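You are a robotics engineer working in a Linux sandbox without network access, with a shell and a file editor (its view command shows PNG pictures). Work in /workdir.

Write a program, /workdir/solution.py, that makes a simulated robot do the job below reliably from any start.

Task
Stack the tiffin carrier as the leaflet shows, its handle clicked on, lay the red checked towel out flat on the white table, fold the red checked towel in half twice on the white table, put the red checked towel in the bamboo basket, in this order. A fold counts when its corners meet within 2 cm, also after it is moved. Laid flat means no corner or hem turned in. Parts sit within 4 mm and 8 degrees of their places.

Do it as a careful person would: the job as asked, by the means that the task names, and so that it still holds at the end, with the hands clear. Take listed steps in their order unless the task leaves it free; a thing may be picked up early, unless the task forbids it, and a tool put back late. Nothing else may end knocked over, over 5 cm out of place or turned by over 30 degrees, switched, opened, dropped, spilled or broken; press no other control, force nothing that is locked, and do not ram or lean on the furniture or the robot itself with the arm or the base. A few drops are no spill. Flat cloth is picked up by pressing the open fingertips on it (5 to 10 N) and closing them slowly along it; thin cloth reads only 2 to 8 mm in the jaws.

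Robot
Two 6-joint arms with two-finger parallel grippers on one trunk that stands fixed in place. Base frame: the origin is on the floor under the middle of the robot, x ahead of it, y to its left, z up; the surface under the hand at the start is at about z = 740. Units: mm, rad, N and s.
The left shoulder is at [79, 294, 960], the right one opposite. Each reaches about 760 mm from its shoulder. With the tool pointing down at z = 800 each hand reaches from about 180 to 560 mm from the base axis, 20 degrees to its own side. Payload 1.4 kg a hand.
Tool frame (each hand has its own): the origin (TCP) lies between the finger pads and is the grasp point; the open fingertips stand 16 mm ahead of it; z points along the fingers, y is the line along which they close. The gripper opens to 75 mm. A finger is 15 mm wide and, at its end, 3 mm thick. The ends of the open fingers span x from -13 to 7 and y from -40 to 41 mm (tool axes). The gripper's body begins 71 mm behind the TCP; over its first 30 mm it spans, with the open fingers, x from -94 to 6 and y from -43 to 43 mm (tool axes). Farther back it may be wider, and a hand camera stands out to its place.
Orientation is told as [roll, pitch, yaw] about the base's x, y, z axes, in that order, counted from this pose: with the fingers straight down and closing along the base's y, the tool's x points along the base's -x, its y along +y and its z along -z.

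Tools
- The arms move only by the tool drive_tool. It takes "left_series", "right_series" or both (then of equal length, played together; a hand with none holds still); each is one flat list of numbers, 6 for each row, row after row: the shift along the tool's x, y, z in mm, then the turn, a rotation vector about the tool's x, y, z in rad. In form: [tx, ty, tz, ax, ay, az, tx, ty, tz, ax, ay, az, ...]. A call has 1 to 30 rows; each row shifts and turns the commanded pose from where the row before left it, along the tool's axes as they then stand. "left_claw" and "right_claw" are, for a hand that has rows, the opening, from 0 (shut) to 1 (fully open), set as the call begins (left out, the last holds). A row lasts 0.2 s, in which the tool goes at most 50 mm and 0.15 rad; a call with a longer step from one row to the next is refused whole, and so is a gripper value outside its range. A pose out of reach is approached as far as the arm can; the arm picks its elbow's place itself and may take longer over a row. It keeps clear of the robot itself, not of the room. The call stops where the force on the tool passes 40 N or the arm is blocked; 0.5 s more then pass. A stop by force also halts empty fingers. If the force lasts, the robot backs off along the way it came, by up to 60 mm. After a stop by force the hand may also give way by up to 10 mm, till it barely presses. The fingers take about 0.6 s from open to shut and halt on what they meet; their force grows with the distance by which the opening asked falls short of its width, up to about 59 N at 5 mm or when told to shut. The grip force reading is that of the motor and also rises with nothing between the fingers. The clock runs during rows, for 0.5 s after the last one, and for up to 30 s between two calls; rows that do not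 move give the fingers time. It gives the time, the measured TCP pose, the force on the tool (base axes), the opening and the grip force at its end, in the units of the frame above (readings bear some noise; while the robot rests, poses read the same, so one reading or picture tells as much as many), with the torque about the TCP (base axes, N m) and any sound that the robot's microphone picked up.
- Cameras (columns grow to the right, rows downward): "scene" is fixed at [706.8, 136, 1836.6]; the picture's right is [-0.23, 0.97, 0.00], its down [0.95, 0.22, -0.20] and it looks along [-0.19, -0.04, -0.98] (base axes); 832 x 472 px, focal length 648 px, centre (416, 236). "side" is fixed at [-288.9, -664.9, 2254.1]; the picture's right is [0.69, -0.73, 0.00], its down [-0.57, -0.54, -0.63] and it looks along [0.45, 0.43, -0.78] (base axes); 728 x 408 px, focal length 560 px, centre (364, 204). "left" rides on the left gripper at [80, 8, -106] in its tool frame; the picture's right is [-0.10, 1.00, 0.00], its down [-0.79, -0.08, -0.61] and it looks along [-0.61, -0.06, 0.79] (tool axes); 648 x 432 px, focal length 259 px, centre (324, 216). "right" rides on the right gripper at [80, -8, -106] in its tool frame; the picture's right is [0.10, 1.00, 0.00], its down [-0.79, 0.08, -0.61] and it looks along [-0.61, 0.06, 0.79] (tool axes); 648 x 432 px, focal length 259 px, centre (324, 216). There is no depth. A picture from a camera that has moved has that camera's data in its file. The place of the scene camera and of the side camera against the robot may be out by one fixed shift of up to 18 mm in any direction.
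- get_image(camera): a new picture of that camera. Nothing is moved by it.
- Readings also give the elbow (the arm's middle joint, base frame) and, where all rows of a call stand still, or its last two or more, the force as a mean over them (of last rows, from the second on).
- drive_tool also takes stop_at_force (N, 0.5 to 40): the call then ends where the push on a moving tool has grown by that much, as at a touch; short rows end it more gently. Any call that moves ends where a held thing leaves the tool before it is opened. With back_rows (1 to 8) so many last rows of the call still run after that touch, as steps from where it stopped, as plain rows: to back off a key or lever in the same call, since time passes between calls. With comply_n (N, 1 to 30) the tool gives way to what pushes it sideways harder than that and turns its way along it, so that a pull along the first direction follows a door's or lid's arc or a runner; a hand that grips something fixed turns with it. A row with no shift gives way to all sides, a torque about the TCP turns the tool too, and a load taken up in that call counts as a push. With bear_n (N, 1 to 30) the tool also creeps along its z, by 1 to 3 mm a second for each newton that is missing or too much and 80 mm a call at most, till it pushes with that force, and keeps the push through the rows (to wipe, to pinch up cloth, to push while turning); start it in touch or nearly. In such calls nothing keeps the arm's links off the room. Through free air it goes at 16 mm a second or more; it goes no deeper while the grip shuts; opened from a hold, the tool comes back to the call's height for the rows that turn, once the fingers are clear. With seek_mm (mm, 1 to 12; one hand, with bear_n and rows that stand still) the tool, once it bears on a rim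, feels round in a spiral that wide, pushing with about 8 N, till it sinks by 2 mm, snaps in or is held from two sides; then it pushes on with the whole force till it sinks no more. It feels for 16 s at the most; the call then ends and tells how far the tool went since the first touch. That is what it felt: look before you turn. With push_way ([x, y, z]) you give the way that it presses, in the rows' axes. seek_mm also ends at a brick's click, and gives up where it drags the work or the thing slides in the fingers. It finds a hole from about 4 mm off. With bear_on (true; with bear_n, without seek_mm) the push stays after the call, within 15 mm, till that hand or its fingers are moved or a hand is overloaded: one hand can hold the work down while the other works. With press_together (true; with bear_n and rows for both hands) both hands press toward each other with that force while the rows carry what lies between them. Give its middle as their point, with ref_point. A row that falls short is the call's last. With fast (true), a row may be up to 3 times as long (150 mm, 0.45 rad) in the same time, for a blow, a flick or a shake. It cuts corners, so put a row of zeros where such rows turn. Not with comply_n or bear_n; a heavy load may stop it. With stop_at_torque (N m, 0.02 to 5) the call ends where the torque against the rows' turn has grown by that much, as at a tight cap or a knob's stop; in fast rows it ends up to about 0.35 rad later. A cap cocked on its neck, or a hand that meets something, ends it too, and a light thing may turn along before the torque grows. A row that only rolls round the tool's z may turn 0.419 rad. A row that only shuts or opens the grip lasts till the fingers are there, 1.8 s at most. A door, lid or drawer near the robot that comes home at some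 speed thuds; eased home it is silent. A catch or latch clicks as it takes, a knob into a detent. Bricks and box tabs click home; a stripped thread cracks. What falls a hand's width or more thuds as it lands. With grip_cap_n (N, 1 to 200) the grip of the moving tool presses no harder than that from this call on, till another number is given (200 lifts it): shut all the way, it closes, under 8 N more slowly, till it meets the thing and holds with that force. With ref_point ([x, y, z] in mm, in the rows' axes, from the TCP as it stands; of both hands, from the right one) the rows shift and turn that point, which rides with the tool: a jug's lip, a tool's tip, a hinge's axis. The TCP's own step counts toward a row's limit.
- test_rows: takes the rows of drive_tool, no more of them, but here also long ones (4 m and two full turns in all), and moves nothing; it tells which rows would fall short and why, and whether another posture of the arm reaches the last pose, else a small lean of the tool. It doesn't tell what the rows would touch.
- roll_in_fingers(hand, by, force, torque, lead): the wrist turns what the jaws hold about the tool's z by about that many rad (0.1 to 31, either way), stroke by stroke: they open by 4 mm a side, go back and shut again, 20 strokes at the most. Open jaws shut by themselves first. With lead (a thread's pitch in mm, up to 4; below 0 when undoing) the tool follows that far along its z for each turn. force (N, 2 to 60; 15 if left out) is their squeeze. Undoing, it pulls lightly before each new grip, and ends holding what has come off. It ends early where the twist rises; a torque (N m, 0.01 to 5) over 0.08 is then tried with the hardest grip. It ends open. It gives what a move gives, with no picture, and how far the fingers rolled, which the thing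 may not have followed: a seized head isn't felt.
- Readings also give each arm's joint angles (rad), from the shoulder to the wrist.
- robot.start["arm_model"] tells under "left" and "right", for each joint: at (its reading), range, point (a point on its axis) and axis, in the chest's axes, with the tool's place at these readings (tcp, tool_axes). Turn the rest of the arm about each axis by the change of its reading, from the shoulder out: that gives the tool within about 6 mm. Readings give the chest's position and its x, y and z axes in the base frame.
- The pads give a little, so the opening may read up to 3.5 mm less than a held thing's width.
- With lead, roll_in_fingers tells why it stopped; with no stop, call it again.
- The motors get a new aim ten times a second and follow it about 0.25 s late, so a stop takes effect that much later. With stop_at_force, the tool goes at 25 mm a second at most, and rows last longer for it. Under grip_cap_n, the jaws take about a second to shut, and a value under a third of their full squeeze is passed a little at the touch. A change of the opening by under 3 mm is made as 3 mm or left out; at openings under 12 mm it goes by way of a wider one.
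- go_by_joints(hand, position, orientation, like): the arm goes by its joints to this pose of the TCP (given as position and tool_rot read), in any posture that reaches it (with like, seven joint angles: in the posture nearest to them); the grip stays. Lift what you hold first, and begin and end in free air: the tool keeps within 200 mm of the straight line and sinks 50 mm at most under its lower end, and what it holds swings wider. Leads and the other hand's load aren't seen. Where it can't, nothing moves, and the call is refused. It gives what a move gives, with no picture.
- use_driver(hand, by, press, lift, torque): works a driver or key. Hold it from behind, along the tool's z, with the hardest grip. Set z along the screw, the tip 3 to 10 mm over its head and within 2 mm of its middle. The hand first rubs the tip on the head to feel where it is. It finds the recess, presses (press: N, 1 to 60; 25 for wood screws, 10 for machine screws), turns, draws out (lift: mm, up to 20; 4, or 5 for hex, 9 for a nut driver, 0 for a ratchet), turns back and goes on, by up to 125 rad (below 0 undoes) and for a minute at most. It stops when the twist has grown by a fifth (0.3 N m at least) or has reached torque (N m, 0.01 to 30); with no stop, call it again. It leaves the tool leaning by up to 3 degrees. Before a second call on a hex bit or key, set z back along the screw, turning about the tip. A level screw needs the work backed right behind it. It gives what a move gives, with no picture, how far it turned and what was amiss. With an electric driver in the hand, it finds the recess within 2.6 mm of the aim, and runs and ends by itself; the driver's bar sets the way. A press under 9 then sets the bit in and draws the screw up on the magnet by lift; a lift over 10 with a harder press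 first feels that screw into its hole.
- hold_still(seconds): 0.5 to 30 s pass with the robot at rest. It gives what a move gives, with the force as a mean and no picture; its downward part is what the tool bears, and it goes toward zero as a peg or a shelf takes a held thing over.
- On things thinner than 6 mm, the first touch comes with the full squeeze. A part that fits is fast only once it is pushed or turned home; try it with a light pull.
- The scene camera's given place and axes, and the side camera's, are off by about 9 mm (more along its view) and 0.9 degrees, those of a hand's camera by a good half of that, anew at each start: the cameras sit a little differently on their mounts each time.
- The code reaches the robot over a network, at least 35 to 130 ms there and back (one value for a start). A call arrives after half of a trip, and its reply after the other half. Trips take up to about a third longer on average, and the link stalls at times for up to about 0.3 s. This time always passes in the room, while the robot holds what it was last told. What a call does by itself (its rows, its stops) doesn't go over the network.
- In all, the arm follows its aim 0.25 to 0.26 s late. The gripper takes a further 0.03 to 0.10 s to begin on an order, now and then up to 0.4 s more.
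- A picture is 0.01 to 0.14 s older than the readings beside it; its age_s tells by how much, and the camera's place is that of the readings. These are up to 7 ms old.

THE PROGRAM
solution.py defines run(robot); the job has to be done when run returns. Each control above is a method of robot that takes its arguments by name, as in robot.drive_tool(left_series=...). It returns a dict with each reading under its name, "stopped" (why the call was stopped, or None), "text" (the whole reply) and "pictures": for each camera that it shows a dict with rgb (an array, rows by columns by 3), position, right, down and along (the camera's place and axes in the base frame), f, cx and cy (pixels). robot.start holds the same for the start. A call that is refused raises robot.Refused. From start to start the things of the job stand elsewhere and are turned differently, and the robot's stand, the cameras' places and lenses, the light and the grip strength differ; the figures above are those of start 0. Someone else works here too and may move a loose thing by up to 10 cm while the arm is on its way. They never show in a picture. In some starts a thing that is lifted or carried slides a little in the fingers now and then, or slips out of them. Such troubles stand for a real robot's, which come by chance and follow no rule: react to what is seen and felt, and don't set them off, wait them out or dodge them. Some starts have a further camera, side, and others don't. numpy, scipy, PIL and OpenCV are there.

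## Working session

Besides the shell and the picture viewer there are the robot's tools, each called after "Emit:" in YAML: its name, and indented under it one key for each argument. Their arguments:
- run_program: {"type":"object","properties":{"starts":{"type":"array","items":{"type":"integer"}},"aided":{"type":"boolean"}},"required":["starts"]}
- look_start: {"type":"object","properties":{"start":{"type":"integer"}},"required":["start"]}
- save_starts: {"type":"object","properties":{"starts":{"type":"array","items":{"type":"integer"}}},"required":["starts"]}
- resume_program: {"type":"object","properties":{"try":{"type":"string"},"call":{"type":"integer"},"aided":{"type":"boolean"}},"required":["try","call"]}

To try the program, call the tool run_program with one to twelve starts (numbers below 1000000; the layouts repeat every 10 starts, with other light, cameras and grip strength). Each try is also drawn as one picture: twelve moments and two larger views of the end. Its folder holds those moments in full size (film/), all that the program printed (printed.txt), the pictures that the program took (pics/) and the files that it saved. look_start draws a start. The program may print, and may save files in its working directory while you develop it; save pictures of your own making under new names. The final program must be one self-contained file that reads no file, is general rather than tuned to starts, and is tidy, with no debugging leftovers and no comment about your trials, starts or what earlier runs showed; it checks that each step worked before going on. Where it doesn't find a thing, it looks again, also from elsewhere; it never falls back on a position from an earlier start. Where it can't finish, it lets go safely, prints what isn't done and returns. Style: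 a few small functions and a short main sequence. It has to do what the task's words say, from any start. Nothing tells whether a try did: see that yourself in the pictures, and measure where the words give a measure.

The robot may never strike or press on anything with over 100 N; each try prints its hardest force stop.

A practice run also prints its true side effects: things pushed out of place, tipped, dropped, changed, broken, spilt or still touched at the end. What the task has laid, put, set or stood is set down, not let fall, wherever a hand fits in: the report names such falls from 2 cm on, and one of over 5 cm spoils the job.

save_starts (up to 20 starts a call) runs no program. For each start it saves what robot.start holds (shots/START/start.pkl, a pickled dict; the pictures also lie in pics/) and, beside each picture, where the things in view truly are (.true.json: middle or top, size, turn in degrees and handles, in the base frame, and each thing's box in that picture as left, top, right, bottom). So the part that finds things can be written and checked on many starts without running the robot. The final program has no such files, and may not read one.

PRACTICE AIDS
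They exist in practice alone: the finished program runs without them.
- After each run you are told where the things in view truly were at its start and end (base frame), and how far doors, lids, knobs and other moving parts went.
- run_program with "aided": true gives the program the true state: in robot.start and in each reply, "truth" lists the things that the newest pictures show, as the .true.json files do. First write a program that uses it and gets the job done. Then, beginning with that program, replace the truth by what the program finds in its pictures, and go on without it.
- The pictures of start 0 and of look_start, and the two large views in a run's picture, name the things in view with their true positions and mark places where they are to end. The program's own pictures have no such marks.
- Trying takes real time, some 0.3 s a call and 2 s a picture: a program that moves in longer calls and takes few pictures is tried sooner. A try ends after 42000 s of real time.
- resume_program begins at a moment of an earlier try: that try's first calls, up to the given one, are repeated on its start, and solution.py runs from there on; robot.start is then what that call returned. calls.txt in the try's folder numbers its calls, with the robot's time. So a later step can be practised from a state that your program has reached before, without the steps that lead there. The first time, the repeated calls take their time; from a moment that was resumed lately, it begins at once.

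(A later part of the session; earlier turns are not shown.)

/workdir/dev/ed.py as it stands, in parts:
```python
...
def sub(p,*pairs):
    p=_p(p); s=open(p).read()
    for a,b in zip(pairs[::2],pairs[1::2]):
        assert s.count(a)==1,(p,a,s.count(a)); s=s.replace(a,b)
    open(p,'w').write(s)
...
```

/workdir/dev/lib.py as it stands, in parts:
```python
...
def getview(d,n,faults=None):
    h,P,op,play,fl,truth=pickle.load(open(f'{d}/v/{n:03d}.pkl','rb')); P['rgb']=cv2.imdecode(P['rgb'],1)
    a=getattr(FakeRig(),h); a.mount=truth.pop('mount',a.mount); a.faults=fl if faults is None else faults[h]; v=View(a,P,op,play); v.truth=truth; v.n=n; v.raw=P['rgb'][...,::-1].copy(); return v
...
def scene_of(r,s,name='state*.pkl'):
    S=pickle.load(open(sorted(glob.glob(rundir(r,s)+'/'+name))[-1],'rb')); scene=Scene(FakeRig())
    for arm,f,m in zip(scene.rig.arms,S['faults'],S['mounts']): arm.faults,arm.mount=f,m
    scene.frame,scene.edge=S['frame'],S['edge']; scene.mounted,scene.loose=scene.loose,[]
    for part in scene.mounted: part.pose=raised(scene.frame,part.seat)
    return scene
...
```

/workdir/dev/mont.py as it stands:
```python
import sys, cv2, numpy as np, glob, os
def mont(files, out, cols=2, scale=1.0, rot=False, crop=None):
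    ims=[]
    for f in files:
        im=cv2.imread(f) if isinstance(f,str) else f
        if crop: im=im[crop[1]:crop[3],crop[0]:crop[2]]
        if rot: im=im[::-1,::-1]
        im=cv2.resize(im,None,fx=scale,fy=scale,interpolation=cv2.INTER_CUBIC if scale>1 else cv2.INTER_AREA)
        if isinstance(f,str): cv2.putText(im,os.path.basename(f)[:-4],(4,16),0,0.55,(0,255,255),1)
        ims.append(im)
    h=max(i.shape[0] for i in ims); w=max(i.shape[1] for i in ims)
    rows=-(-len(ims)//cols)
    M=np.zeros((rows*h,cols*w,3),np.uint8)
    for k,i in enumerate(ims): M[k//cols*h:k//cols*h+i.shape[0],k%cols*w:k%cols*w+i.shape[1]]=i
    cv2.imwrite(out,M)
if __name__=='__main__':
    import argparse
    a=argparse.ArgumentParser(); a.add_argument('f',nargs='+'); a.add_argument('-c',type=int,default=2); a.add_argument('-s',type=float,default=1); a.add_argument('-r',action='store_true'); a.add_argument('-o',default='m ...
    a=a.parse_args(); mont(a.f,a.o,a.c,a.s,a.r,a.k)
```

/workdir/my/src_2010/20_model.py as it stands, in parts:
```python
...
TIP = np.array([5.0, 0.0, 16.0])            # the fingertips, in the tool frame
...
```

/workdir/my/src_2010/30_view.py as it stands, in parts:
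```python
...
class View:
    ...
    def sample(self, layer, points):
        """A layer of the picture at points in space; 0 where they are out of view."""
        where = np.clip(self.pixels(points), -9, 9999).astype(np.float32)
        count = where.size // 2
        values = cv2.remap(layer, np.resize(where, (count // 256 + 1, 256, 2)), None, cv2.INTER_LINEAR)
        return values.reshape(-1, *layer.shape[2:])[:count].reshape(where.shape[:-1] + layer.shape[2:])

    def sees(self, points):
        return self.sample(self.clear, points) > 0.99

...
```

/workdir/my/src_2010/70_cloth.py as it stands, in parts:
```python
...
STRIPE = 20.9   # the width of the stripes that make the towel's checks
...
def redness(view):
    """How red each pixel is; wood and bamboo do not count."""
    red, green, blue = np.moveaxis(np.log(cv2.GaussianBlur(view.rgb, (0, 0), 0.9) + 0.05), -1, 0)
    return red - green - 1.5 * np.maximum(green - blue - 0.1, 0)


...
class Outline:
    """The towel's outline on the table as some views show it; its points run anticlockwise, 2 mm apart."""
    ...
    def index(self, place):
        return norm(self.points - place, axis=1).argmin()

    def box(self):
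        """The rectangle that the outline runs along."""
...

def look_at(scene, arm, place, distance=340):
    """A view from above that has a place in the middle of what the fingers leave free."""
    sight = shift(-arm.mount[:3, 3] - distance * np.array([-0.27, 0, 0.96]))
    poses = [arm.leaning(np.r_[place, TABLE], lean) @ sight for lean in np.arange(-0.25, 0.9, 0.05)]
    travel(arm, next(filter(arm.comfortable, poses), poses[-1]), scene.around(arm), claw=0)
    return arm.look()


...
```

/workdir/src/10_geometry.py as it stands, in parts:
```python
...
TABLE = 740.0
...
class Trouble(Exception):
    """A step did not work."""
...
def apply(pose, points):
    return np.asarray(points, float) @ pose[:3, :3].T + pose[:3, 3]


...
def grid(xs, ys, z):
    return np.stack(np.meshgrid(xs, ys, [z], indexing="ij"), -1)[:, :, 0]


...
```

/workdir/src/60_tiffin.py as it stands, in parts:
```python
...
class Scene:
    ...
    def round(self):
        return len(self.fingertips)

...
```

```bash
cd /workdir; cat dev/q5.py; echo ------; cat dev/q4.py; echo -----; cat dev/ed.py dev/final.py dev/build.sh; cat dev/dry.py
```

```text
from q2 import *
import lib
def phase2(v,place,axes,r=42,h=1.):
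    L=grid(np.arange(-r,r+.1,2),np.arange(-r,r+.1,2),0)[...,:2].reshape(-1,2); P=np.c_[place+L@axes,np.full(len(L),TABLE+h)]; w=v.sees(P)
    if w.mean()<.5: return None
    T=L[w]*np.pi/STRIPE; c=np.linalg.lstsq(np.c_[np.cos(T),np.sin(T),np.ones(len(T))],v.sample(v.red,P)[w],rcond=None)[0]; return np.arctan2(c[2:4],c[:2])*STRIPE/np.pi
def flat_sets(s,sc):
    out=[]
    if s>=160:
        G=groups(s)
        for h,g in [x for x in checks_of(s) if x[0]==4][:2]:
            i=[x['c0'] for x in G].index(g['c0']); R=[x for x in G[:i] if x['h']=='right']; far=[x for x in R if x['P'][0][2]>1030][-1]
            out.append([pview(sc,s,n,'right') for n in R[-1]['N'][-3:]+far['N'][:2]])
        return out
    d=rundir(82,s); N=[]; on=False
    for l in open(d+'/log.txt'):
        if l.startswith('   look'): N.append(int(l.split()[1]))
        if l.startswith('towel'): T=[int(x) for x in l.split()[1].split(',')]
        if l.startswith('STEP'): on='fold_once' in l; N=[]
        if on and l.startswith('gather right'):
            V=[getview(d,n) for n in N[:4]+T[:2]]; on=False; out.append(V)
            for v in V: v.arm=sc.rig.right
    return out[:2]
def judge(sc,V):
    for v in V: v.place(v.arm.faults)
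    C=[]
    for v,way in zip(V,((-1,-1),(1,-1))):
        o=Outline([v],sc.edge); C.append(max(o.corners(),key=lambda c:c.place@way).place)
    al=unit(C[1]-C[0]); ax=np.array([al,left_of(al)]); m=(C[0]+C[1])/2+2*STRIPE*ax[1]
    ph=[phase2(v,m,ax) for v in V[2:]]+[phase2(v,m+6*STRIPE*ax[1],ax) for v in V[2:]]; ph=np.array([p for p in ph if p is not None]); ref=7*np.sign(phase2(V[0],C[0]+2*STRIPE*ax.sum(0),ax)); e=wrapped(ph-ref,2*STRIPE)
    return 'L%.0f e%.1f,%.1f'%(norm(C[1]-C[0]),*np.sqrt((e**2).mean(0)))
S0=FAULT_SPREAD.copy()
def main(starts,variants):
  for s in starts:
    d=rundir(84,s); V=[getview(d,n) for n in looks(d)]; sc=Scene(FakeRig()); sc.edge=standing((200,0))
    for v in V: a=getattr(sc.rig,v.arm.name); a.mount=v.arm.mount; a.faults=v.arm.faults; v.arm=a
    FS=flat_sets(s,sc)
    for W in FS:
        for v in W: v.red=redness(v)
    tips=[(W[-1].bare(),fingertip_pixels(W)) for W in (V[:5],V[5:12])]
    for a in sc.rig.arms: a.faults=FAULTS.copy()
    calibrate(sc.rig.arms,[(v,sc.rims(v)) for v in V[:12]],tips)
    for v in V: v.place(v.arm.faults)
    S=[(v,sc.rims(v)) for v in V]; F0=[a.faults for a in sc.rig.arms]; print(s,''.join(str(len(r)) for v,r in S))
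    for name,idx,wide in variants:
        lib.FAULT_SPREAD=S0*wide
        for a,f in zip(sc.rig.arms,F0): a.faults=f
        t=time.time(); calibrate(sc.rig.arms,S[:12]+[S[12+i] for i in idx],tips); f=sc.rig.right.faults
        print('  %-6s'%name,np.degrees(f[:6]).round(1),f[10:13].round(),(1000*f[13:16]).round(),f[16:19].round(),(1000*f[19:]).round(),*[judge(sc,W) for W in FS],'%.0fs'%(time.time()-t),flush=True)
if __name__=='__main__':
    w=np.ones(22); w2=w.copy(); w2[3:6]=1.7
    main(map(int,sys.argv[1:]),[('base',[],w),('all',range(14),w),('allw',range(14),w2),('high',[0,1,2,8,10,11,13],w2)])
------
# fold 1: stripe phase at the pressed pose vs true outcome
from lib import *
def phase(v,place,along,inward):
    t=np.arange(-42,42.1,1.5); P=place+t[:,None,None]*along+np.arange(-8,40,2.)[:,None]*inward; P=np.dstack([P,np.full(P.shape[:2],TABLE+1.)])
    w=v.sees(P); red=v.sample(redness(v),P); T=np.broadcast_to(t[:,None],w.shape)[w]*np.pi/STRIPE
    c=np.linalg.lstsq(np.c_[np.cos(T),np.sin(T),np.ones(len(T))],red[w],rcond=None)[0]; return np.arctan2(c[1],c[0])*STRIPE/np.pi
rows=[]
for d in sorted(glob.glob('/workdir/runs/*_start*')):
    r=int(d.split('/')[-1][:3]); s=d.split('start')[1]
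    if not 70<r<83 or not glob.glob(d+'/v/*'): continue
    on=False; N=[]
    for l in open(d+'/log.txt'):
        if 'TRUE red' in l: C=np.array(eval(l[l.index('(')+1:l.index(']]')+2]))
        if l.startswith('   look'): N.append(int(l.split()[1]))
        if l.startswith('STEP'): on='fold_once' in l; out={}; C0=C.copy() if on else None
        if not on: continue
        if l.startswith('hem'): near,far=(np.array(eval(x)) for x in l.split()[1:3])
        if l.startswith('close'): cl=int(l.split()[1])
        if l.startswith('gather'):
            v=getview(d,N[-2]); al=unit(far-near); inw=-v.arm.side*left_of(al); tip=apply(v.tool,TIP)[:2]
            out[v.arm.name]=(phase(getview(d,cl),(near+far)/2+15*inw,al,inw),phase(v,tip,al,inw),(tip-(near+far)/2)@al)
        if l.startswith('FOLD'):
            o=np.argsort(C0[:,1]); E=[]
            for pair in (o[:2],o[2:]): n_,f_=sorted(pair,key=lambda i:C0[i,0]); E.append((C[f_]-C[n_])[:2])
            print('%d:%s'%(r,s),'R %5.1f %5.1f %4.1f'%out['right'],E[0],' L %5.1f %5.1f %4.1f'%out['left'],E[1]); rows.append((int(s),*out['right'],*E[0],*out['left'],*E[1]))
np.save('/workdir/my/ph.npy',rows)
-----
import glob
def _p(p): return '/workdir/'+p if '/' in p else glob.glob('/workdir/src/'+p+'*')[0]
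def sub(p,*pairs):
    p=_p(p); s=open(p).read()
    for a,b in zip(pairs[::2],pairs[1::2]):
        assert s.count(a)==1,(p,a,s.count(a)); s=s.replace(a,b)
    open(p,'w').write(s)
def cut(p,a,b,new):
    p=_p(p); s=open(p).read(); i=s.index(a); j=s.index(b,i+1) if b else len(s); open(p,'w').write(s[:i]+new+s[j:])
import glob,re,ast
s=''.join(open(f).read() for f in sorted(glob.glob('/workdir/src/*.py')))
s=''.join(l for l in s.splitlines(True) if not re.match(r'\s*note\(',l) and '# DEBUG' not in l)
s=re.sub(r'\n+(# -{20,})',r'\n\n\n\1',s).rstrip()+'\n'
t=ast.parse(s); open('/workdir/solution.py','w').write(s)
print(len(s.splitlines()),'lines; longest',max(map(len,s.splitlines())))
names=[n.id for n in ast.walk(t) if isinstance(n,ast.Name) and isinstance(n.ctx,ast.Load)]+[n.attr for n in ast.walk(t) if isinstance(n,ast.Attribute) and isinstance(n.ctx,ast.Load)]
for n in ast.walk(t):
    if isinstance(n,(ast.FunctionDef,ast.ClassDef)) and n.name not in names and n.name not in('run','__init__'): print('unused def',n.name)
    if isinstance(n,(ast.Import,ast.ImportFrom)):
        for a in n.names:
            if (a.asname or a.name) not in names: print('unused import',a.name)
    if isinstance(n,ast.Attribute) and isinstance(n.ctx,ast.Store) and n.attr not in names: print('unused attr',n.attr)
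    if isinstance(n,ast.FunctionDef):
        loads={m.id for m in ast.walk(n) if isinstance(m,ast.Name) and isinstance(m.ctx,ast.Load)}
        for x in {m.id for m in ast.walk(n) if isinstance(m,ast.Name) and isinstance(m.ctx,ast.Store)}|{a.arg for a in n.args.args}:
            if x not in loads and x not in('_','self'): print('unused var',n.name,x)
for n in t.body:
    if isinstance(n,ast.Assign):
        for m in ast.walk(n):
            if isinstance(m,ast.Name) and isinstance(m.ctx,ast.Store) and m.id not in names: print('unused const',m.id)
print(re.findall(r'note|keep_state|_tb|DEBUG|truth',s))
#!/bin/bash
# build.sh [extra dev files placed before debug.py]
cd /workdir; cat src/*.py "$@" dev/debug.py > solution.py; python3 -m py_compile solution.py; rm -rf __pycache__
# kinematic dry run of the towel steps over all layouts
import lib
from lib import *
import traceback
class Bot:
    class Refused(Exception): pass
    def __init__(s): s.start=pickle.load(open('/workdir/shots/0/start.pkl','rb')); s.R=dict(s.start); s.t=0
    def test_rows(s,**k): return {'text':''}
    def drive_tool(s,**k):
        s.R=R=dict(s.R); R['stopped']=None; R['text']=''; n=0
        for h in ('left','right'):
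            if h+'_series' not in k: continue
            r,p,y=R[h+'_tool_rot']; P=shift(R[h+'_position'])@turn('z',y)@turn('y',p)@turn('x',r)@DOWN
            for row in np.reshape(k[h+'_series'],(-1,6)):
                assert norm(row[:3])<=50 and norm(row[3:])<=.15,row
                P=P@step_pose(row)
            n=len(k[h+'_series'])//6
            R[h+'_position']=P[:3,3]; R[h+'_tool_rot']=Rotation.from_matrix((P@DOWN)[:3,:3]).as_euler('xyz')
            if h+'_claw' in k: R[h+'_opening']=max(3,k[h+'_claw']*75)
        s.t+=.6+.2*n
        return R
for f in sys.argv[1:]: exec(open(f).read(),lib.__dict__)
class V: n=0
Arm.look=lambda s:V
lib.look_closer=lambda sc,a,s:(look_at(sc,a,s.place,240),s)[1]
lib.keep_state=lambda s:0
lib.holds_middle=lambda *a:True
def cf(scene,arm,place,st,h):
    sizes=STRIPE*np.array(st)
    look_at(scene,arm,place); scene.towel=Box(place,np.eye(2),np.array(sizes),0,[]); return True
lib.corners_meet=cf
class OO:
    def __init__(s,*a): s.points=np.array([fingertips(a) for a in scene.rig.arms]); s.cut_off=np.zeros(2,bool)
lib.Outline=OO
lib.see_towel=lambda sc,a,p,**k:(look_at(sc,a,p,k.get("distance",340)),O(Box(p,np.eye(2),np.array([170,165.]),0,[0,spot(p-83,p)])))[1]
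def make(s):
    d=rundir(11,s); T=getview(d,looks(d)[10]).truth; scene=Scene(Rig(Bot()))
    scene.frame=standing(T['tiffin frame']['centre'],np.radians(T['tiffin frame']['yaw'])); scene.edge=standing((T['white table']['top'][0]-T['white table']['size'][1]/2,0))
    scene.mounted,scene.loose=scene.loose,[]
    for part in scene.mounted: part.pose=raised(scene.frame,part.seat)
    B=standing(T['bamboo basket']['centre'],wrapped(np.radians(T['bamboo basket']['yaw']),np.pi/2)); lib.basket_in=lambda *v:B
    for a in scene.rig.arms: park(scene, a)
    return scene,T
def spot(p,mid):
    a=bearing(mid-p); return Spot(p,np.array([heading(a-np.pi/4),heading(a+np.pi/4)]),.8)
def flat(scene):
    m=scene.spot(195,0); return Box(m,np.eye(2),np.array([334.,334]),0,[spot(m+167*np.array(w),m) for w in ((-1,1),(-1,-1),(1,1),(1,-1))])
def s_trail(scene):
    L,R=scene.rig.arms
    pinch(scene,R,spot(np.array([450.,-330]),np.array([480.,-280]))); trail(scene,R); look_at(scene,L,scene.spot(140,20)); A=spot(scene.spot(140,40),scene.spot(140,-100)); assert can_take(scene,L,A,fingertips(R),False),'A'; pinch(scene,L,A)
    carry(scene,[lifted(scene,100),abreast(scene,340,.9,150,350)])
    for sp in (430,215,260,290,350): lay_over_edge(scene,functools.partial(abreast,scene,sp,.9,slant=np.interp(sp,(320,360),(0,.22))),min(345,690-sp),335,10)
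    let_lie(scene,[R]); look_at(scene,R,scene.spot(100,-70))
    for aside,d in ((-50,60),(-120,130)):
        D=spot(scene.spot(d,aside),scene.spot(300,aside)); assert can_take(scene,R,D,fingertips(L)),'D'
    pinch(scene,R,D,fingertips(L)-D.place); carry(scene,[lifted(scene,100),abreast(scene,290,1.1,150,350)]); lay_over_edge(scene,functools.partial(abreast,scene,290,1.3),345,335,10)
    carry(scene,[abreast(scene,290,1.1,150,350)]); put_towel_down(scene); park(scene, R); scene.holding=[L]; L.grip(0); trail(scene,L); let_lie(scene,[L])
class O:
    def __init__(s,b): s.b=b
    def box(s): return s.b
def s_spread(scene):
    def ft(scene):
        park(scene, scene.rig.left); look_at(scene,scene.rig.right,scene.spot(170,-60)); b=flat(scene); d=np.array([-120.,0]); return O(Box(b.middle+d,b.axes,b.sizes,0,[c._replace(place=c.place+d) for c in b.corners]))
    lib.find_towel=ft; park(scene, scene.rig.left); b=flat(scene); smooth_out(scene,b._replace(corners=[c._replace(quality=0) for c in b.corners]))
def s_f1(scene): lib.find_towel=lambda sc:(park(scene, sc.rig.left),O(flat(sc)))[1]; assert lies_flat(scene); park(scene, scene.rig.left); scene.towel=flat(scene); fold_once(scene)
for s in (20,21,22,13,24,25,16,27,28,29):
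    scene,T=make(s); out=[]
    for f in (s_trail,s_spread,s_f1,fold_again,put_in_basket,fetch_back):
        try: f(scene); out.append('%d'%scene.rig.robot.t)
        except Exception as e:
            out.append('%s: %s %s'%(f.__name__,e,[(x.name,x.lineno) for x in traceback.extract_tb(e.__traceback__)][1:]))
            scene.holding=[]
            for a in scene.rig.arms: park(scene, a)
    print(s,scene.edge[0,3],scene.frame[:2,3],*out)
```

```bash
cd /workdir; ls -t dev | head -40; cat dev/debug.py; cat dev/lib.py; grep -l "def run" dev/*.py | xargs ls -lt | head
```

```text
q9.py
q8.py
q7.py
q6.py
q5.py
x84.py
q4.py
q3.py
q2.py
q1.py
p83.py
prune.py
e.py
final.py
t93.py
t92.py
t61.py
t91.py
t90.py
t89.py
t88.py
t87.py
t86.py
t85.py
debug.py
dry.py
x32.py
f12.py
x31.py
f10.py
x30.py
x25.py
f11.py
t74.py
t73.py
t72.py
t71.py
t70.py
t64.py
t62.py


# ==== development only ====
import pickle as _pk, time as _time, traceback as _tb, os as _os, re as _re
np.set_printoptions(precision=1, suppress=True, linewidth=200)
def _fmt(x):
    if isinstance(x, np.ndarray) and x.shape == (4, 4):
        R = x[:3, :3] if x[2, 2] > 0 else x[:3, :3] @ DOWN[:3, :3]
        return '<%.1f %.1f %.1f | y%.1f p%.1f r%.1f>' % (*x[:3, 3], *Rotation.from_matrix(R).as_euler('ZYX', degrees=True))
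    if isinstance(x, (float, np.floating)): return '%.2f' % x
    if isinstance(x, np.ndarray): return str(np.round(x, 1).tolist()).replace(' ', '')
    if isinstance(x, (list, tuple)): return '(' + ' '.join(map(_fmt, x)) + ')'
    return str(x)
_SUM = []
def note(*a):
    if a[0] in ('FOLD', 'TROUBLE', 'ends'):
        r = _rig.robot; C = np.array(r.truth.get('red checked towel', {}).get('own_corners', np.zeros((4, 3)))); D = np.sort(cdist(C, C)[np.triu_indices(4, 1)])
        _SUM.append('F%d %s s%d %s D%d' % (a[3], _fmt(a[2].round().astype(int)), a[4], a[5] and '%d%s' % (a[5][0], _fmt(a[5][1].round().astype(int))), D[1] if a[3] == 4 else D[-1]) if a[0] == 'FOLD' else 'e%d' % a[1] if a[0] == 'ends' else '@%d %s|' % (r.n, str(a[1])[4:26] if 'corners' not in str(a[1]) else ''))
    with open('log.txt', 'a') as f: print(*map(_fmt, a), file=f)
_T0, CAP = _time.time(), 5400
class _Spy:
    def __init__(s, robot):
        s.r = robot; s.start = robot.start; s.Refused = robot.Refused; s.n = 0; s.seen = {}; s.truth = {}; s.tell(robot.start)
    def tell(s, r):
        for t in r.get('truth', []):
            s.truth[t['name']] = t
            if not _re.search('tier|tiffin|towel|basket', t['name']): continue
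            d = (t.get('centre'), t.get('yaw'), t.get('tilt')) if 'own_corners' not in t else (np.array(t['own_corners']).astype(int).tolist(), t['lies_open'], t['top_z'])
            if d[0] and s.seen.get(t['name']) != d: s.seen[t['name']] = d; note('      TRUE', t['name'], str(d).replace('.0', '').replace(' ', ''))
    def get_image(s, **k):
        r = s.r.get_image(**k); s.n += 1; s.last = r; s.tell(r); return r
    def drive_tool(s, **k):
        if _time.time() - _T0 > CAP: raise TimeoutError('time cap')
        r = s.r.drive_tool(**k); s.n += 1
        for h in ('left', 'right'):
            if h + '_series' in k:
                _rig.readings = r; a = getattr(_rig, h); a.follow()
                note('   .', s.n, h[0], 't%.0f' % r['clock'], 'n%d' % (len(k[h + '_series']) // 6), a.pose @ shift(TIP), 'F', np.array(r[h + '_contact_force']), 'op', r[h + '_opening'], *[f'{a}={b}' for a, b in k.items() if 'series' not in a and 'claw' not in a])
        extra = {a: b for a, b in r.items() if b and not _re.match(r'(left|right)_|chest|clock|text|pictures|truth|stops so far|.*joints allow', a)}
        if extra: note('   !!', s.n, str(extra)[:330], 'out of reach' in r['text'])
        s.tell(r); return r
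    def __getattr__(s, a):
        s.n += 1; return getattr(s.r, a)
_init = Rig.__init__
def _init2(self, robot):
    global _rig
    _rig = self; _init(self, robot)
Rig.__init__ = _init2
_look = Arm.look
def _look2(self):
    v = _look(self); r = self.rig.robot; v.n = r.n; _os.makedirs('v', exist_ok=True)
    P = dict(r.last['pictures'][self.name]); P['rgb'] = cv2.imencode('.png', P['rgb'])[1]
    _pk.dump((self.name, P, self.opening, self.play, self.faults, dict(r.truth, mount=self.mount)), open('v/%03d.pkl' % r.n, 'wb')); note('   look', r.n, self.name); return v
Arm.look = _look2
_cal = calibrate
def calibrate(arms, *a):
    t = _time.time(); _cal(arms, *a)
    for arm in arms: note('   cal', arm.name, np.degrees(arm.faults[:6]), arm.faults[10:13], arm.faults[16:19], '%.1fs' % (_time.time() - t), ''.join(str(len(d)) for v, d in a[0] if v.arm is arm))
_run = run
def run(robot):
    t = _time.time()
    try: _run(_Spy(robot))
    except Exception: note(_tb.format_exc()); print(_tb.format_exc()[-24:-1])
    note('real', _time.time() - t); print(' '.join(_SUM)[-600:])
def keep_state(scene):
    r = scene.rig.robot; note('STATE', r.n)
    _pk.dump(dict(faults=[a.faults for a in scene.rig.arms], mounts=[a.mount for a in scene.rig.arms], frame=scene.frame, edge=scene.edge, n=r.n, truth=r.truth, pos=scene.rig.readings['left_position'], rpos=scene.rig.readings['right_position'], box=None if scene.towel is None else (*scene.towel[:4], [tuple(s) for s in scene.towel.corners])), open('state%d.pkl' % r.n, 'wb'))
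import glob,pickle,sys,time,json,os
os.environ['OPENBLAS_NUM_THREADS']='1'
for _f in sorted(glob.glob('/workdir/src/*.py')): exec(compile(open(_f).read(),_f,'exec'))
from mont import mont
np.set_printoptions(precision=2,suppress=True,linewidth=170)
def bgr(x,g=150): return np.clip(x[...,::-1]*g,0,255).astype(np.uint8).copy()
def note(*a): pass
class FakeRig:
    def __init__(s):
        s.readings=pickle.load(open('/workdir/shots/0/start.pkl','rb')); s.left,s.right=s.arms=Arm(s,'left'),Arm(s,'right')
def rundir(r,s=None): return sorted(glob.glob(f'/workdir/runs/{r:03d}_*'+('' if s is None else f'start{s}')))[0]
def getview(d,n,faults=None):
    h,P,op,play,fl,truth=pickle.load(open(f'{d}/v/{n:03d}.pkl','rb')); P['rgb']=cv2.imdecode(P['rgb'],1)
    a=getattr(FakeRig(),h); a.mount=truth.pop('mount',a.mount); a.faults=fl if faults is None else faults[h]; v=View(a,P,op,play); v.truth=truth; v.n=n; v.raw=P['rgb'][...,::-1].copy(); return v
def looks(d): return sorted(int(os.path.basename(f)[:-4]) for f in glob.glob(d+'/v/*.pkl'))
def lab(im,t): cv2.putText(im,str(t),(4,18),0,.6,(0,255,255),2); return im
def dots(im,v,X,col=(0,255,255),k=1):
    for p in v.pixels(X).reshape(-1,2): cv2.circle(im,tuple(np.clip(np.round((p+.5)*k-.5),-99,9999).astype(int)),1,col,-1)
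import re
def PP(t):
    x,y,z,a,b,c=map(float,re.findall(r'-?\d+\.\d+',t)[:6]); return shift(x,y,z)@turn('z',np.radians(a))@turn('y',np.radians(b))@turn('x',np.radians(c))
def rigid(A,B):
    a,b=A.mean(0),B.mean(0); H=(A-a).T@(B-b); th=np.arctan2(H[0,1]-H[1,0],H[0,0]+H[1,1]); return shift(b,0)@turn('z',th)@shift(-a,0)
def surveyed(r,s):
    """calibrated survey views, gauge (mine->truth), truth"""
    d=rundir(r,s); f=f'/workdir/my/cal_{r}_{s}.pkl'; N=looks(d)[:11]
    if not os.path.exists(f):
        V=[getview(d,n) for n in N]; rig=FakeRig()
        for v in V: v.arm=getattr(rig,v.arm.name)
        tips=[(W[0],fingertip_pixels(W)) for W in (V[:5],V[5:])]
        for _ in range(2):
            S=[(v,find_tiers(v)) for v in V]; calibrate(rig.arms,S,tips)
        C=np.array([np.median([rim_centre(v,t[k],TABLE+RIM_HEIGHT) for v,t in S if k in t],0)[:2] for k in TIERS])
        pickle.dump(({a.name:a.faults for a in rig.arms},rigid(C,np.array([V[-1].truth[k]['centre'][:2] for k in TIERS]))),open(f,'wb'))
    F,G=pickle.load(open(f,'rb')); V=[getview(d,n,F) for n in N]
    return V,G,V[-1].truth
SETS=[(7,0),(8,1),(8,2),(8,3),(7,4),(8,5),(8,6),(8,7),(8,8),(8,9)]
def gauge_of(d):
    L=open(d+'/log.txt').read().split('\n'); lk=None
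    for l in L:
        if l.startswith('   look'): lk=int(l.split()[1])
        if l.startswith('survey'): break
    sv=[PP(t) for t in re.findall('<.*?>',l)][:4]; v=getview(d,lk)
    return rigid(np.array([p[:2,3] for p in sv]),np.array([v.truth[k]['centre'][:2] for k in ('tiffin frame',)+TIERS]))
def held_views(r,s):
    d=rundir(r,s); G=gauge_of(d); out=[]; k=-1; name=''; prev=None
    for l in open(d+'/log.txt'):
        if l.startswith('nominal'): k+=1; name=TIERS[k]; prev=PP(l)@DOWN
        if l.startswith('take'): name=l[5:].split(' left')[0].split(' right')[0]; prev=PP(l)@DOWN
        if l.startswith('   look'): n=int(l.split()[1])
        if l.startswith('held'):
            g=PP(l)@DOWN; v=getview(d,n); v.arm.held=Tier('a',0) if 'tier' in name else Lid('l',0); v.arm.hold=g
            v.torques=v.arm.weight_torques(v.angles+v.arm.faults[:6]); v.place(v.arm.faults); out.append((name,v,prev,g,G)); prev=g
    return out
def scene_of(r,s,name='state*.pkl'):
    S=pickle.load(open(sorted(glob.glob(rundir(r,s)+'/'+name))[-1],'rb')); scene=Scene(FakeRig())
    for arm,f,m in zip(scene.rig.arms,S['faults'],S['mounts']): arm.faults,arm.mount=f,m
    scene.frame,scene.edge=S['frame'],S['edge']; scene.mounted,scene.loose=scene.loose,[]
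    for part in scene.mounted: part.pose=raised(scene.frame,part.seat)
    return scene
def before(d,pat,k):
    N=[];out=[]
    for l in open(d+'/log.txt'):
        if l.startswith('   look'): N.append(int(l.split()[1]))
        if re.match(pat,l): out.append((N[-k:],l))
    return out
def views_after(d,N):
    h=getview(d,N[-1]).arm.name; nxt=[n for n in looks(d) if n>N[-1]][:8]
    F=[v.arm.faults for v in (getview(d,n) for n in nxt) if v.arm.name==h]
    return [getview(d,n,{h:F[0]} if F else None) for n in N]
-rw-r--r-- 1 agent agent  750 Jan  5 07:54 dev/x84.py
-rw-r--r-- 1 agent agent 4404 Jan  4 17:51 dev/debug.py
-rw-r--r-- 1 agent agent  864 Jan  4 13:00 dev/x32.py
-rw-r--r-- 1 agent agent 1036 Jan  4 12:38 dev/x31.py
-rw-r--r-- 1 agent agent 1463 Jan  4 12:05 dev/x30.py
-rw-r--r-- 1 agent agent  428 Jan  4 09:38 dev/x25.py
-rw-r--r-- 1 agent agent 1375 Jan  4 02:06 dev/x28.py
-rw-r--r-- 1 agent agent 2018 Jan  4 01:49 dev/x27.py
-rw-r--r-- 1 agent agent 1289 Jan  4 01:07 dev/x26.py
-rw-r--r-- 1 agent agent  492 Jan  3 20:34 dev/x24.py
```

```bash
cd /workdir; sed -n 1,110p src/30_view.py; sed -n 14,92p src/10_geometry.py | grep -A3 "^def \(shift\|grid\|wrapped\|raised\)"
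```

```text
# ---------------------------------------------------------------- pictures

class View:
    """A picture from a hand's camera, placed by the arm's present calibration."""

    def __init__(self, arm, picture, opening, play):
        self.arm, self.opening, self.tiers = arm, opening, {}
        self.focal, self.middle = picture["f"], np.array([picture["cx"], picture["cy"]]) - 0.5
        read = shift(picture["position"])
        read[:3, :3] = np.c_[picture["right"], picture["down"], picture["along"]]
        self.angles = arm.joints(read @ inv(arm.mount)) + play
        self.torques = arm.weight_torques(self.angles + arm.faults[:6])
        self.place(arm.faults)
        self.rgb = np.asarray(picture["rgb"], np.float32)
        self.clear = self.beside_gripper()
        self.rgb = self.rgb / self.table_colour()
        self.shade = np.log(self.rgb[..., :2].mean(2) + 0.06)
        soft = cv2.GaussianBlur(self.shade, (0, 0), 0.7)
        self.slope = np.dstack([cv2.Sobel(soft, -1, 1, 0), cv2.Sobel(soft, -1, 0, 1)]) / 8 * self.clear[..., None]

    def place(self, faults):
        self.tool = self.arm.true_pose(self.angles, self.torques, faults)
        self.camera = self.tool @ self.arm.mount @ step_pose(faults[10:16])
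        self.eye = self.camera[:3, 3]

    def bare(self):
        """A light copy, without the picture."""
        view = copy.copy(self)
        view.rgb = view.clear = view.shade = view.slope = None
        return view

    def pixels(self, points):
        local = (points - self.eye) @ self.camera[:3, :3]
        return self.middle + self.focal * local[..., :2] / np.maximum(local[..., 2:], 1.0)

    def rays(self, pixels):
        slopes = (np.asarray(pixels, float) - self.middle) / self.focal
        return slopes @ self.camera[:3, :2].T + self.camera[:3, 2]

    def on_level(self, pixels, z):
        rays = self.rays(pixels)
        return self.eye + rays * (z - self.eye[2]) / np.minimum(rays[..., 2:], -1e-3)

    def sample(self, layer, points):
        """A layer of the picture at points in space; 0 where they are out of view."""
        where = np.clip(self.pixels(points), -9, 9999).astype(np.float32)
        count = where.size // 2
        values = cv2.remap(layer, np.resize(where, (count // 256 + 1, 256, 2)), None, cv2.INTER_LINEAR)
        return values.reshape(-1, *layer.shape[2:])[:count].reshape(where.shape[:-1] + layer.shape[2:])

    def sees(self, points):
        return self.sample(self.clear, points) > 0.99

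    def beside_gripper(self):
        """1 where the gripper does not cover the picture."""
        finger = np.array([[7, 0, 16], [7, 2, 16], [-13, 0, 2], [-13, 3, 2], [8, 16, -38],
                           [10, 0, -62], [10, 23, -62], [-60, 0, -72], [-60, 23, -72]])
        finger = finger + [0, self.opening / 2, 0]
        rack = list(itertools.product((8, -90), (-23, 23), (-59, -150)))
        rail = list(itertools.product((0, -90), (-48, 48), (-66, -150)))
        covered = np.zeros(self.rgb.shape[:2], np.uint8)
        for part in (finger, finger * [1, -1, 1], rack, rail):
            cv2.fillConvexPoly(covered, cv2.convexHull(self.pixels(apply(self.tool, part)).astype(np.int32)), 1)
        return 1 - cv2.dilate(covered, disk(9)).astype(np.float32)

    def blank(self, points):
        """Disregard the part of the picture that a held thing with these outer points covers."""
        cv2.fillConvexPoly(self.clear, cv2.convexHull(self.pixels(points).astype(np.int32)), 0)
        self.slope *= self.clear[..., None]

    def table_colour(self):
        points = grid(np.arange(340, 720, 6), np.arange(-600, 700, 6), TABLE)
        colours = self.sample(self.rgb, points)[self.sees(points)]
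        if len(colours) < 200:
            colours = self.rgb[self.clear > 0][::20]
        colours = colours[colours.sum(1) >= np.percentile(colours.sum(1), 30)] + 1
        tints = np.log(colours[:, [0, 2]] / colours[:, [1]])
        tint = np.median(tints, 0)
        for width in (0.1, 0.05, 0.03):
            weights = np.exp(-((tints - tint) ** 2).sum(1) / (2 * width ** 2)) + 1e-9
            tint = weights @ tints / weights.sum()
        return (weights @ colours / weights.sum()).astype(np.float32)

    def blobs(self, weights):
        """The outlines, where the gripper does not hide them, of the patches whose weighted colour exceeds 1."""
        mask = (cv2.GaussianBlur(self.rgb @ np.float32(weights), (0, 0), 0.7) > 1) & (self.clear > 0)
        free = cv2.erode(self.clear, disk(5), borderValue=0) > 0
        contours = cv2.findContours(mask.astype(np.uint8), cv2.RETR_EXTERNAL, cv2.CHAIN_APPROX_NONE)[0]
        outlines = [c[:, 0][free[c[:, 0, 1], c[:, 0, 0]]] for c in contours if len(c) > 30]
        return [outline.astype(float) for outline in outlines if len(outline) > 30]

    def edge_strength(self, points, tangents):
        """From 0 to 1, how clearly an edge runs along each tangent."""
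        along = unit(self.pixels(points + tangents) - self.pixels(points))
        slope = self.sample(self.slope, points)
        across = abs(slope[..., 0] * along[..., 1] - slope[..., 1] * along[..., 0])
        excess = np.maximum(across - 1.5 * abs((slope * along).sum(-1)), 0)
        return excess / (excess + 0.04)


def fingertip_pixels(views):
    """Where the open fingertips stand in the picture: the peaks of what is dark in every view."""
    view = views[0]
    shade = np.percentile([v.rgb.mean(2) for v in views], 70, axis=0)
    found = []
    for side in (-1, 1):
        tip = np.array([5.2, side * (view.opening / 2 + 2), 16])
        column, row = view.pixels(apply(view.tool, tip)).astype(int) - 30
        patch = shade[row:row + 90, column:column + 61]
        dark = patch < (np.percentile(patch, 8) + np.median(patch[:30])) / 2
def shift(*offset):
    pose = np.eye(4)
    pose[:3, 3] = np.hstack(offset)
    return pose
--
def raised(pose, height):
    return shift(0, 0, height) @ pose


--
def wrapped(angle, period=2 * np.pi):
    return (angle + period / 2) % period - period / 2


--
def grid(xs, ys, z):
    return np.stack(np.meshgrid(xs, ys, [z], indexing="ij"), -1)[:, :, 0]
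```

```bash
cd /workdir/dev; cat > e.py <<'E'
from ed import *
sub('70_cloth','''def look_at(scene, arm, place, distance=340):''','''def crossing(view, place, axes, height):
    """The place, nearest to a given one, where two of the towel's red stripes cross."""
    local = grid(np.arange(-42, 43, 2), np.arange(-42, 43, 2), 0)[..., :2].reshape(-1, 2)
    points = np.c_[place + local @ axes, np.full(len(local), TABLE + height)]
    seen = view.sees(points)
    if seen.mean() < 0.3:
        raise Trouble("the towel's checks are not in sight")
    angles, red = np.pi * local[seen] / STRIPE, view.sample(redness(view), points)[seen]
    waves = np.linalg.lstsq(np.c_[np.cos(angles), np.sin(angles), np.ones(len(red))], red, rcond=None)[0]
    return place + STRIPE / np.pi * np.arctan2(waves[2:4], waves[:2]) @ axes


def look_at(scene, arm, place, distance=340):''')
E
python3 e.py; cat > q10.py <<'E'
from lib import *
for d in sorted(glob.glob('/workdir/runs/*_start*')):
    r=int(d.split('/')[-1][:3]); s=d.split('start')[1]
    if not 74<r<83 or not glob.glob(d+'/v/*'): continue
    on=False; N=[]; txt=''
    for l in open(d+'/log.txt'):
        if 'TRUE red' in l: C=np.array(eval(l[l.index('(')+1:l.index(']]')+2]))
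        if l.startswith('   look'): N.append(int(l.split()[1]))
        if l.startswith('towel'): T=[int(x) for x in l.split()[1].split(',')]
        if l.startswith('STEP'): on='fold_again' in l
        if l.startswith('gather right') and on:
            V=[getview(d,n) for n in T]; v=getview(d,[n for n in N if n>T[-1]][0]); sc=scene_of(r,s); b=Outline(V,sc.edge,4).box()
            tip=apply(v.tool,TIP); z=tip[2]-TABLE
            try:
                mark=crossing(V[0],b.middle,b.axes,4); e=b.axes@(crossing(v,mark,b.axes,z+1.5)-mark)
                txt='%d:%s nv%d mark %s z%.1f q2 %.2f drift %s'%(r,s,len(V),(b.axes@(mark-b.middle)).round(1),z,v.angles[1],e.round(1))
            except Trouble as t: txt=str(t)
        if l.startswith('ends') and on: txt+=' e'+l.split()[1]
        if on and (l.startswith('FOLD') or l.startswith('TROUBLE')):
            print(txt,l.split()[2],'D%.0f'%cdist(C,C).max(),flush=True); on=False
E
timeout 200 python3 q10.py
```

```text
Traceback (most recent call last):
  File "/workdir/dev/q10.py", line 12, in <module>
    V=[getview(d,n) for n in T]; v=getview(d,[n for n in N if n>T[-1]][0]); sc=scene_of(r,s); b=Outline(V,sc.edge,4).box()
                             ^
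NameError: name 'T' is not defined
```

```bash
cd /workdir/dev; sed -i 's/74<r<83/r==82/; s/if not r==82/if r!=82/' q10.py; ls -d ../runs/*/v | cut -c9-11 | uniq -c; timeout 200 python3 q10.py; cat x25.py x31.py
```

```text
      2 005
      2 006
      2 007
      8 008
     10 011
      1 012
      1 013
      1 014
      1 015
      1 016
      1 017
      1 018
      1 021
      1 022
      1 023
      1 024
      1 025
      1 026
      1 027
      1 028
      1 029
      1 030
      1 031
      1 032
      1 033
      1 034
      1 035
      1 036
      1 038
      1 040
      1 042
      1 043
      1 044
      1 045
      1 046
      1 047
      1 048
      1 049
      1 050
      1 051
      1 052
      1 053
      1 054
      1 055
      1 056
      1 057
      1 058
      1 059
      1 060
      1 061
      1 062
      1 063
      1 065
      1 067
      1 068
      1 069
      1 070
     10 071
      1 072
     12 073
      1 076
      1 077
      1 078
      1 079
      1 080
     10 081
     12 082
      8 084
82:120 nv3 mark [ -8.8 -11.2] z-0.0 q2 0.93 drift [0.1 1.4] e14.21 [182.7,167.0] D61
82:120 nv4 mark [6.7 5.5] z0.2 q2 0.91 drift [-0.3 -0.1] e-0.02 [181.0,166.2] D29
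82:121 nv4 mark [ 8.6 -9. ] z-3.1 q2 0.98 drift [-0.1  4.1] e-10.16 [179.0,163.7] D12
82:121 nv3 mark [ 9.7 -7.6] z-2.9 q2 0.97 drift [-0.2  0.7] e-6.49 [173.4,167.7] D13
82:123 nv4 mark [-8.3  4.4] z3.0 q2 1.13 drift [-9.   2.3] e-30.85 towel D290
82:125 nv3 mark [-7.6 -7.3] z-3.6 q2 1.01 drift [-5.   2.3] e1.90 [165.3,164.0] D20
82:125 nv3 mark [-8.7 -8.4] z-4.1 q2 0.99 drift [-4.3  1.6] e10.60 [190.0,164.5] D49
82:130 nv3 mark [ 6.9 -7.5] z0.1 q2 0.94 drift [ 1.  -0.3] e-4.64 [168.9,172.9] D24
82:135 nv3 mark [ 8.5 -8.2] z-3.1 q2 0.96 drift [-5.  -0.2] e-6.19 [166.5,164.3] D15
82:144 nv4 mark [6.2 6.4] z-0.9 q2 0.82 drift [-0.1  0.2] e-3.19 [171.9,165.2] D14
82:146 nv4 mark [-8.2 -7.1] z-0.5 q2 0.73 drift [-1.3  1.3] e8.43 [177.1,165.5] D17
82:146 nv4 mark [8.3 7.4] z-0.4 q2 0.72 drift [-0.2  0.6] fingers D329
82:154 nv3 mark [-7.5  5.3] z-1.8 q2 0.80 drift [0.5 1.3] e0.57 [171.0,167.3] D13
82:156 nv3 mark [-8.3 -7. ] z1.0 q2 0.74 drift [-1.3  0.5] e-1.43 [165.4,165.6] D21
def run(robot):
    scene = resumed(robot); left = scene.rig.left
    for a in scene.rig.arms: scene.touches[a] += [0.5] * 3
    note('STEP', 'fold_again'); fold_again(scene); place = scene.towel.middle
    for _ in range(3):
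        lift_by_crease(scene, place, -1)
        place = lay_quarters(scene, left, 0.0, 146, 135)
    corners_meet(scene, left, place, (8, 8), 8)
    note('STEP', 'put_in_basket'); put_in_basket(scene)
def run(robot):
    scene = resumed(robot); left, right = scene.rig.arms
    for a in scene.rig.arms: scene.touches[a] += [0.5] * 3
    note('STEP', 'fold_again'); strip, lean = scene.towel, RIDGE_LEAN - RIDGE_SLOPE
    raise_ridge(scene, right, strip)
    right.grip(20, 1); right.move(raised(right.pose, 11), pace=10, within=2); right.grip(0, 1); note('walk', right.opening, right.look().n)
    carry(scene, [dangling(scene, right, lean, strip.middle, HANG + 10, bearing(strip.axes[0]))], pace=15, still=1); right.look()
    aside = min(0 - scene.spot(0, 0)[1], 140)
    def station(d, h): return dangling(scene, right, lean, scene.spot(d, aside), h, np.pi / 2)
    for k, (height, lean) in enumerate(((10, 0.1), (5, 0.1), (8, 0.2), (8, 0.0))):
        if k:
            carry(scene, [station(135, 70), station(95, 135), station(60, HANG + 12)], pace=15); note('took', right.opening); right.look()
        lay_over_edge(scene, station, HANG + 10, 156, height); right.look(); note('LANDED')
    let_lie(scene, [right]); note('LANDED')
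```

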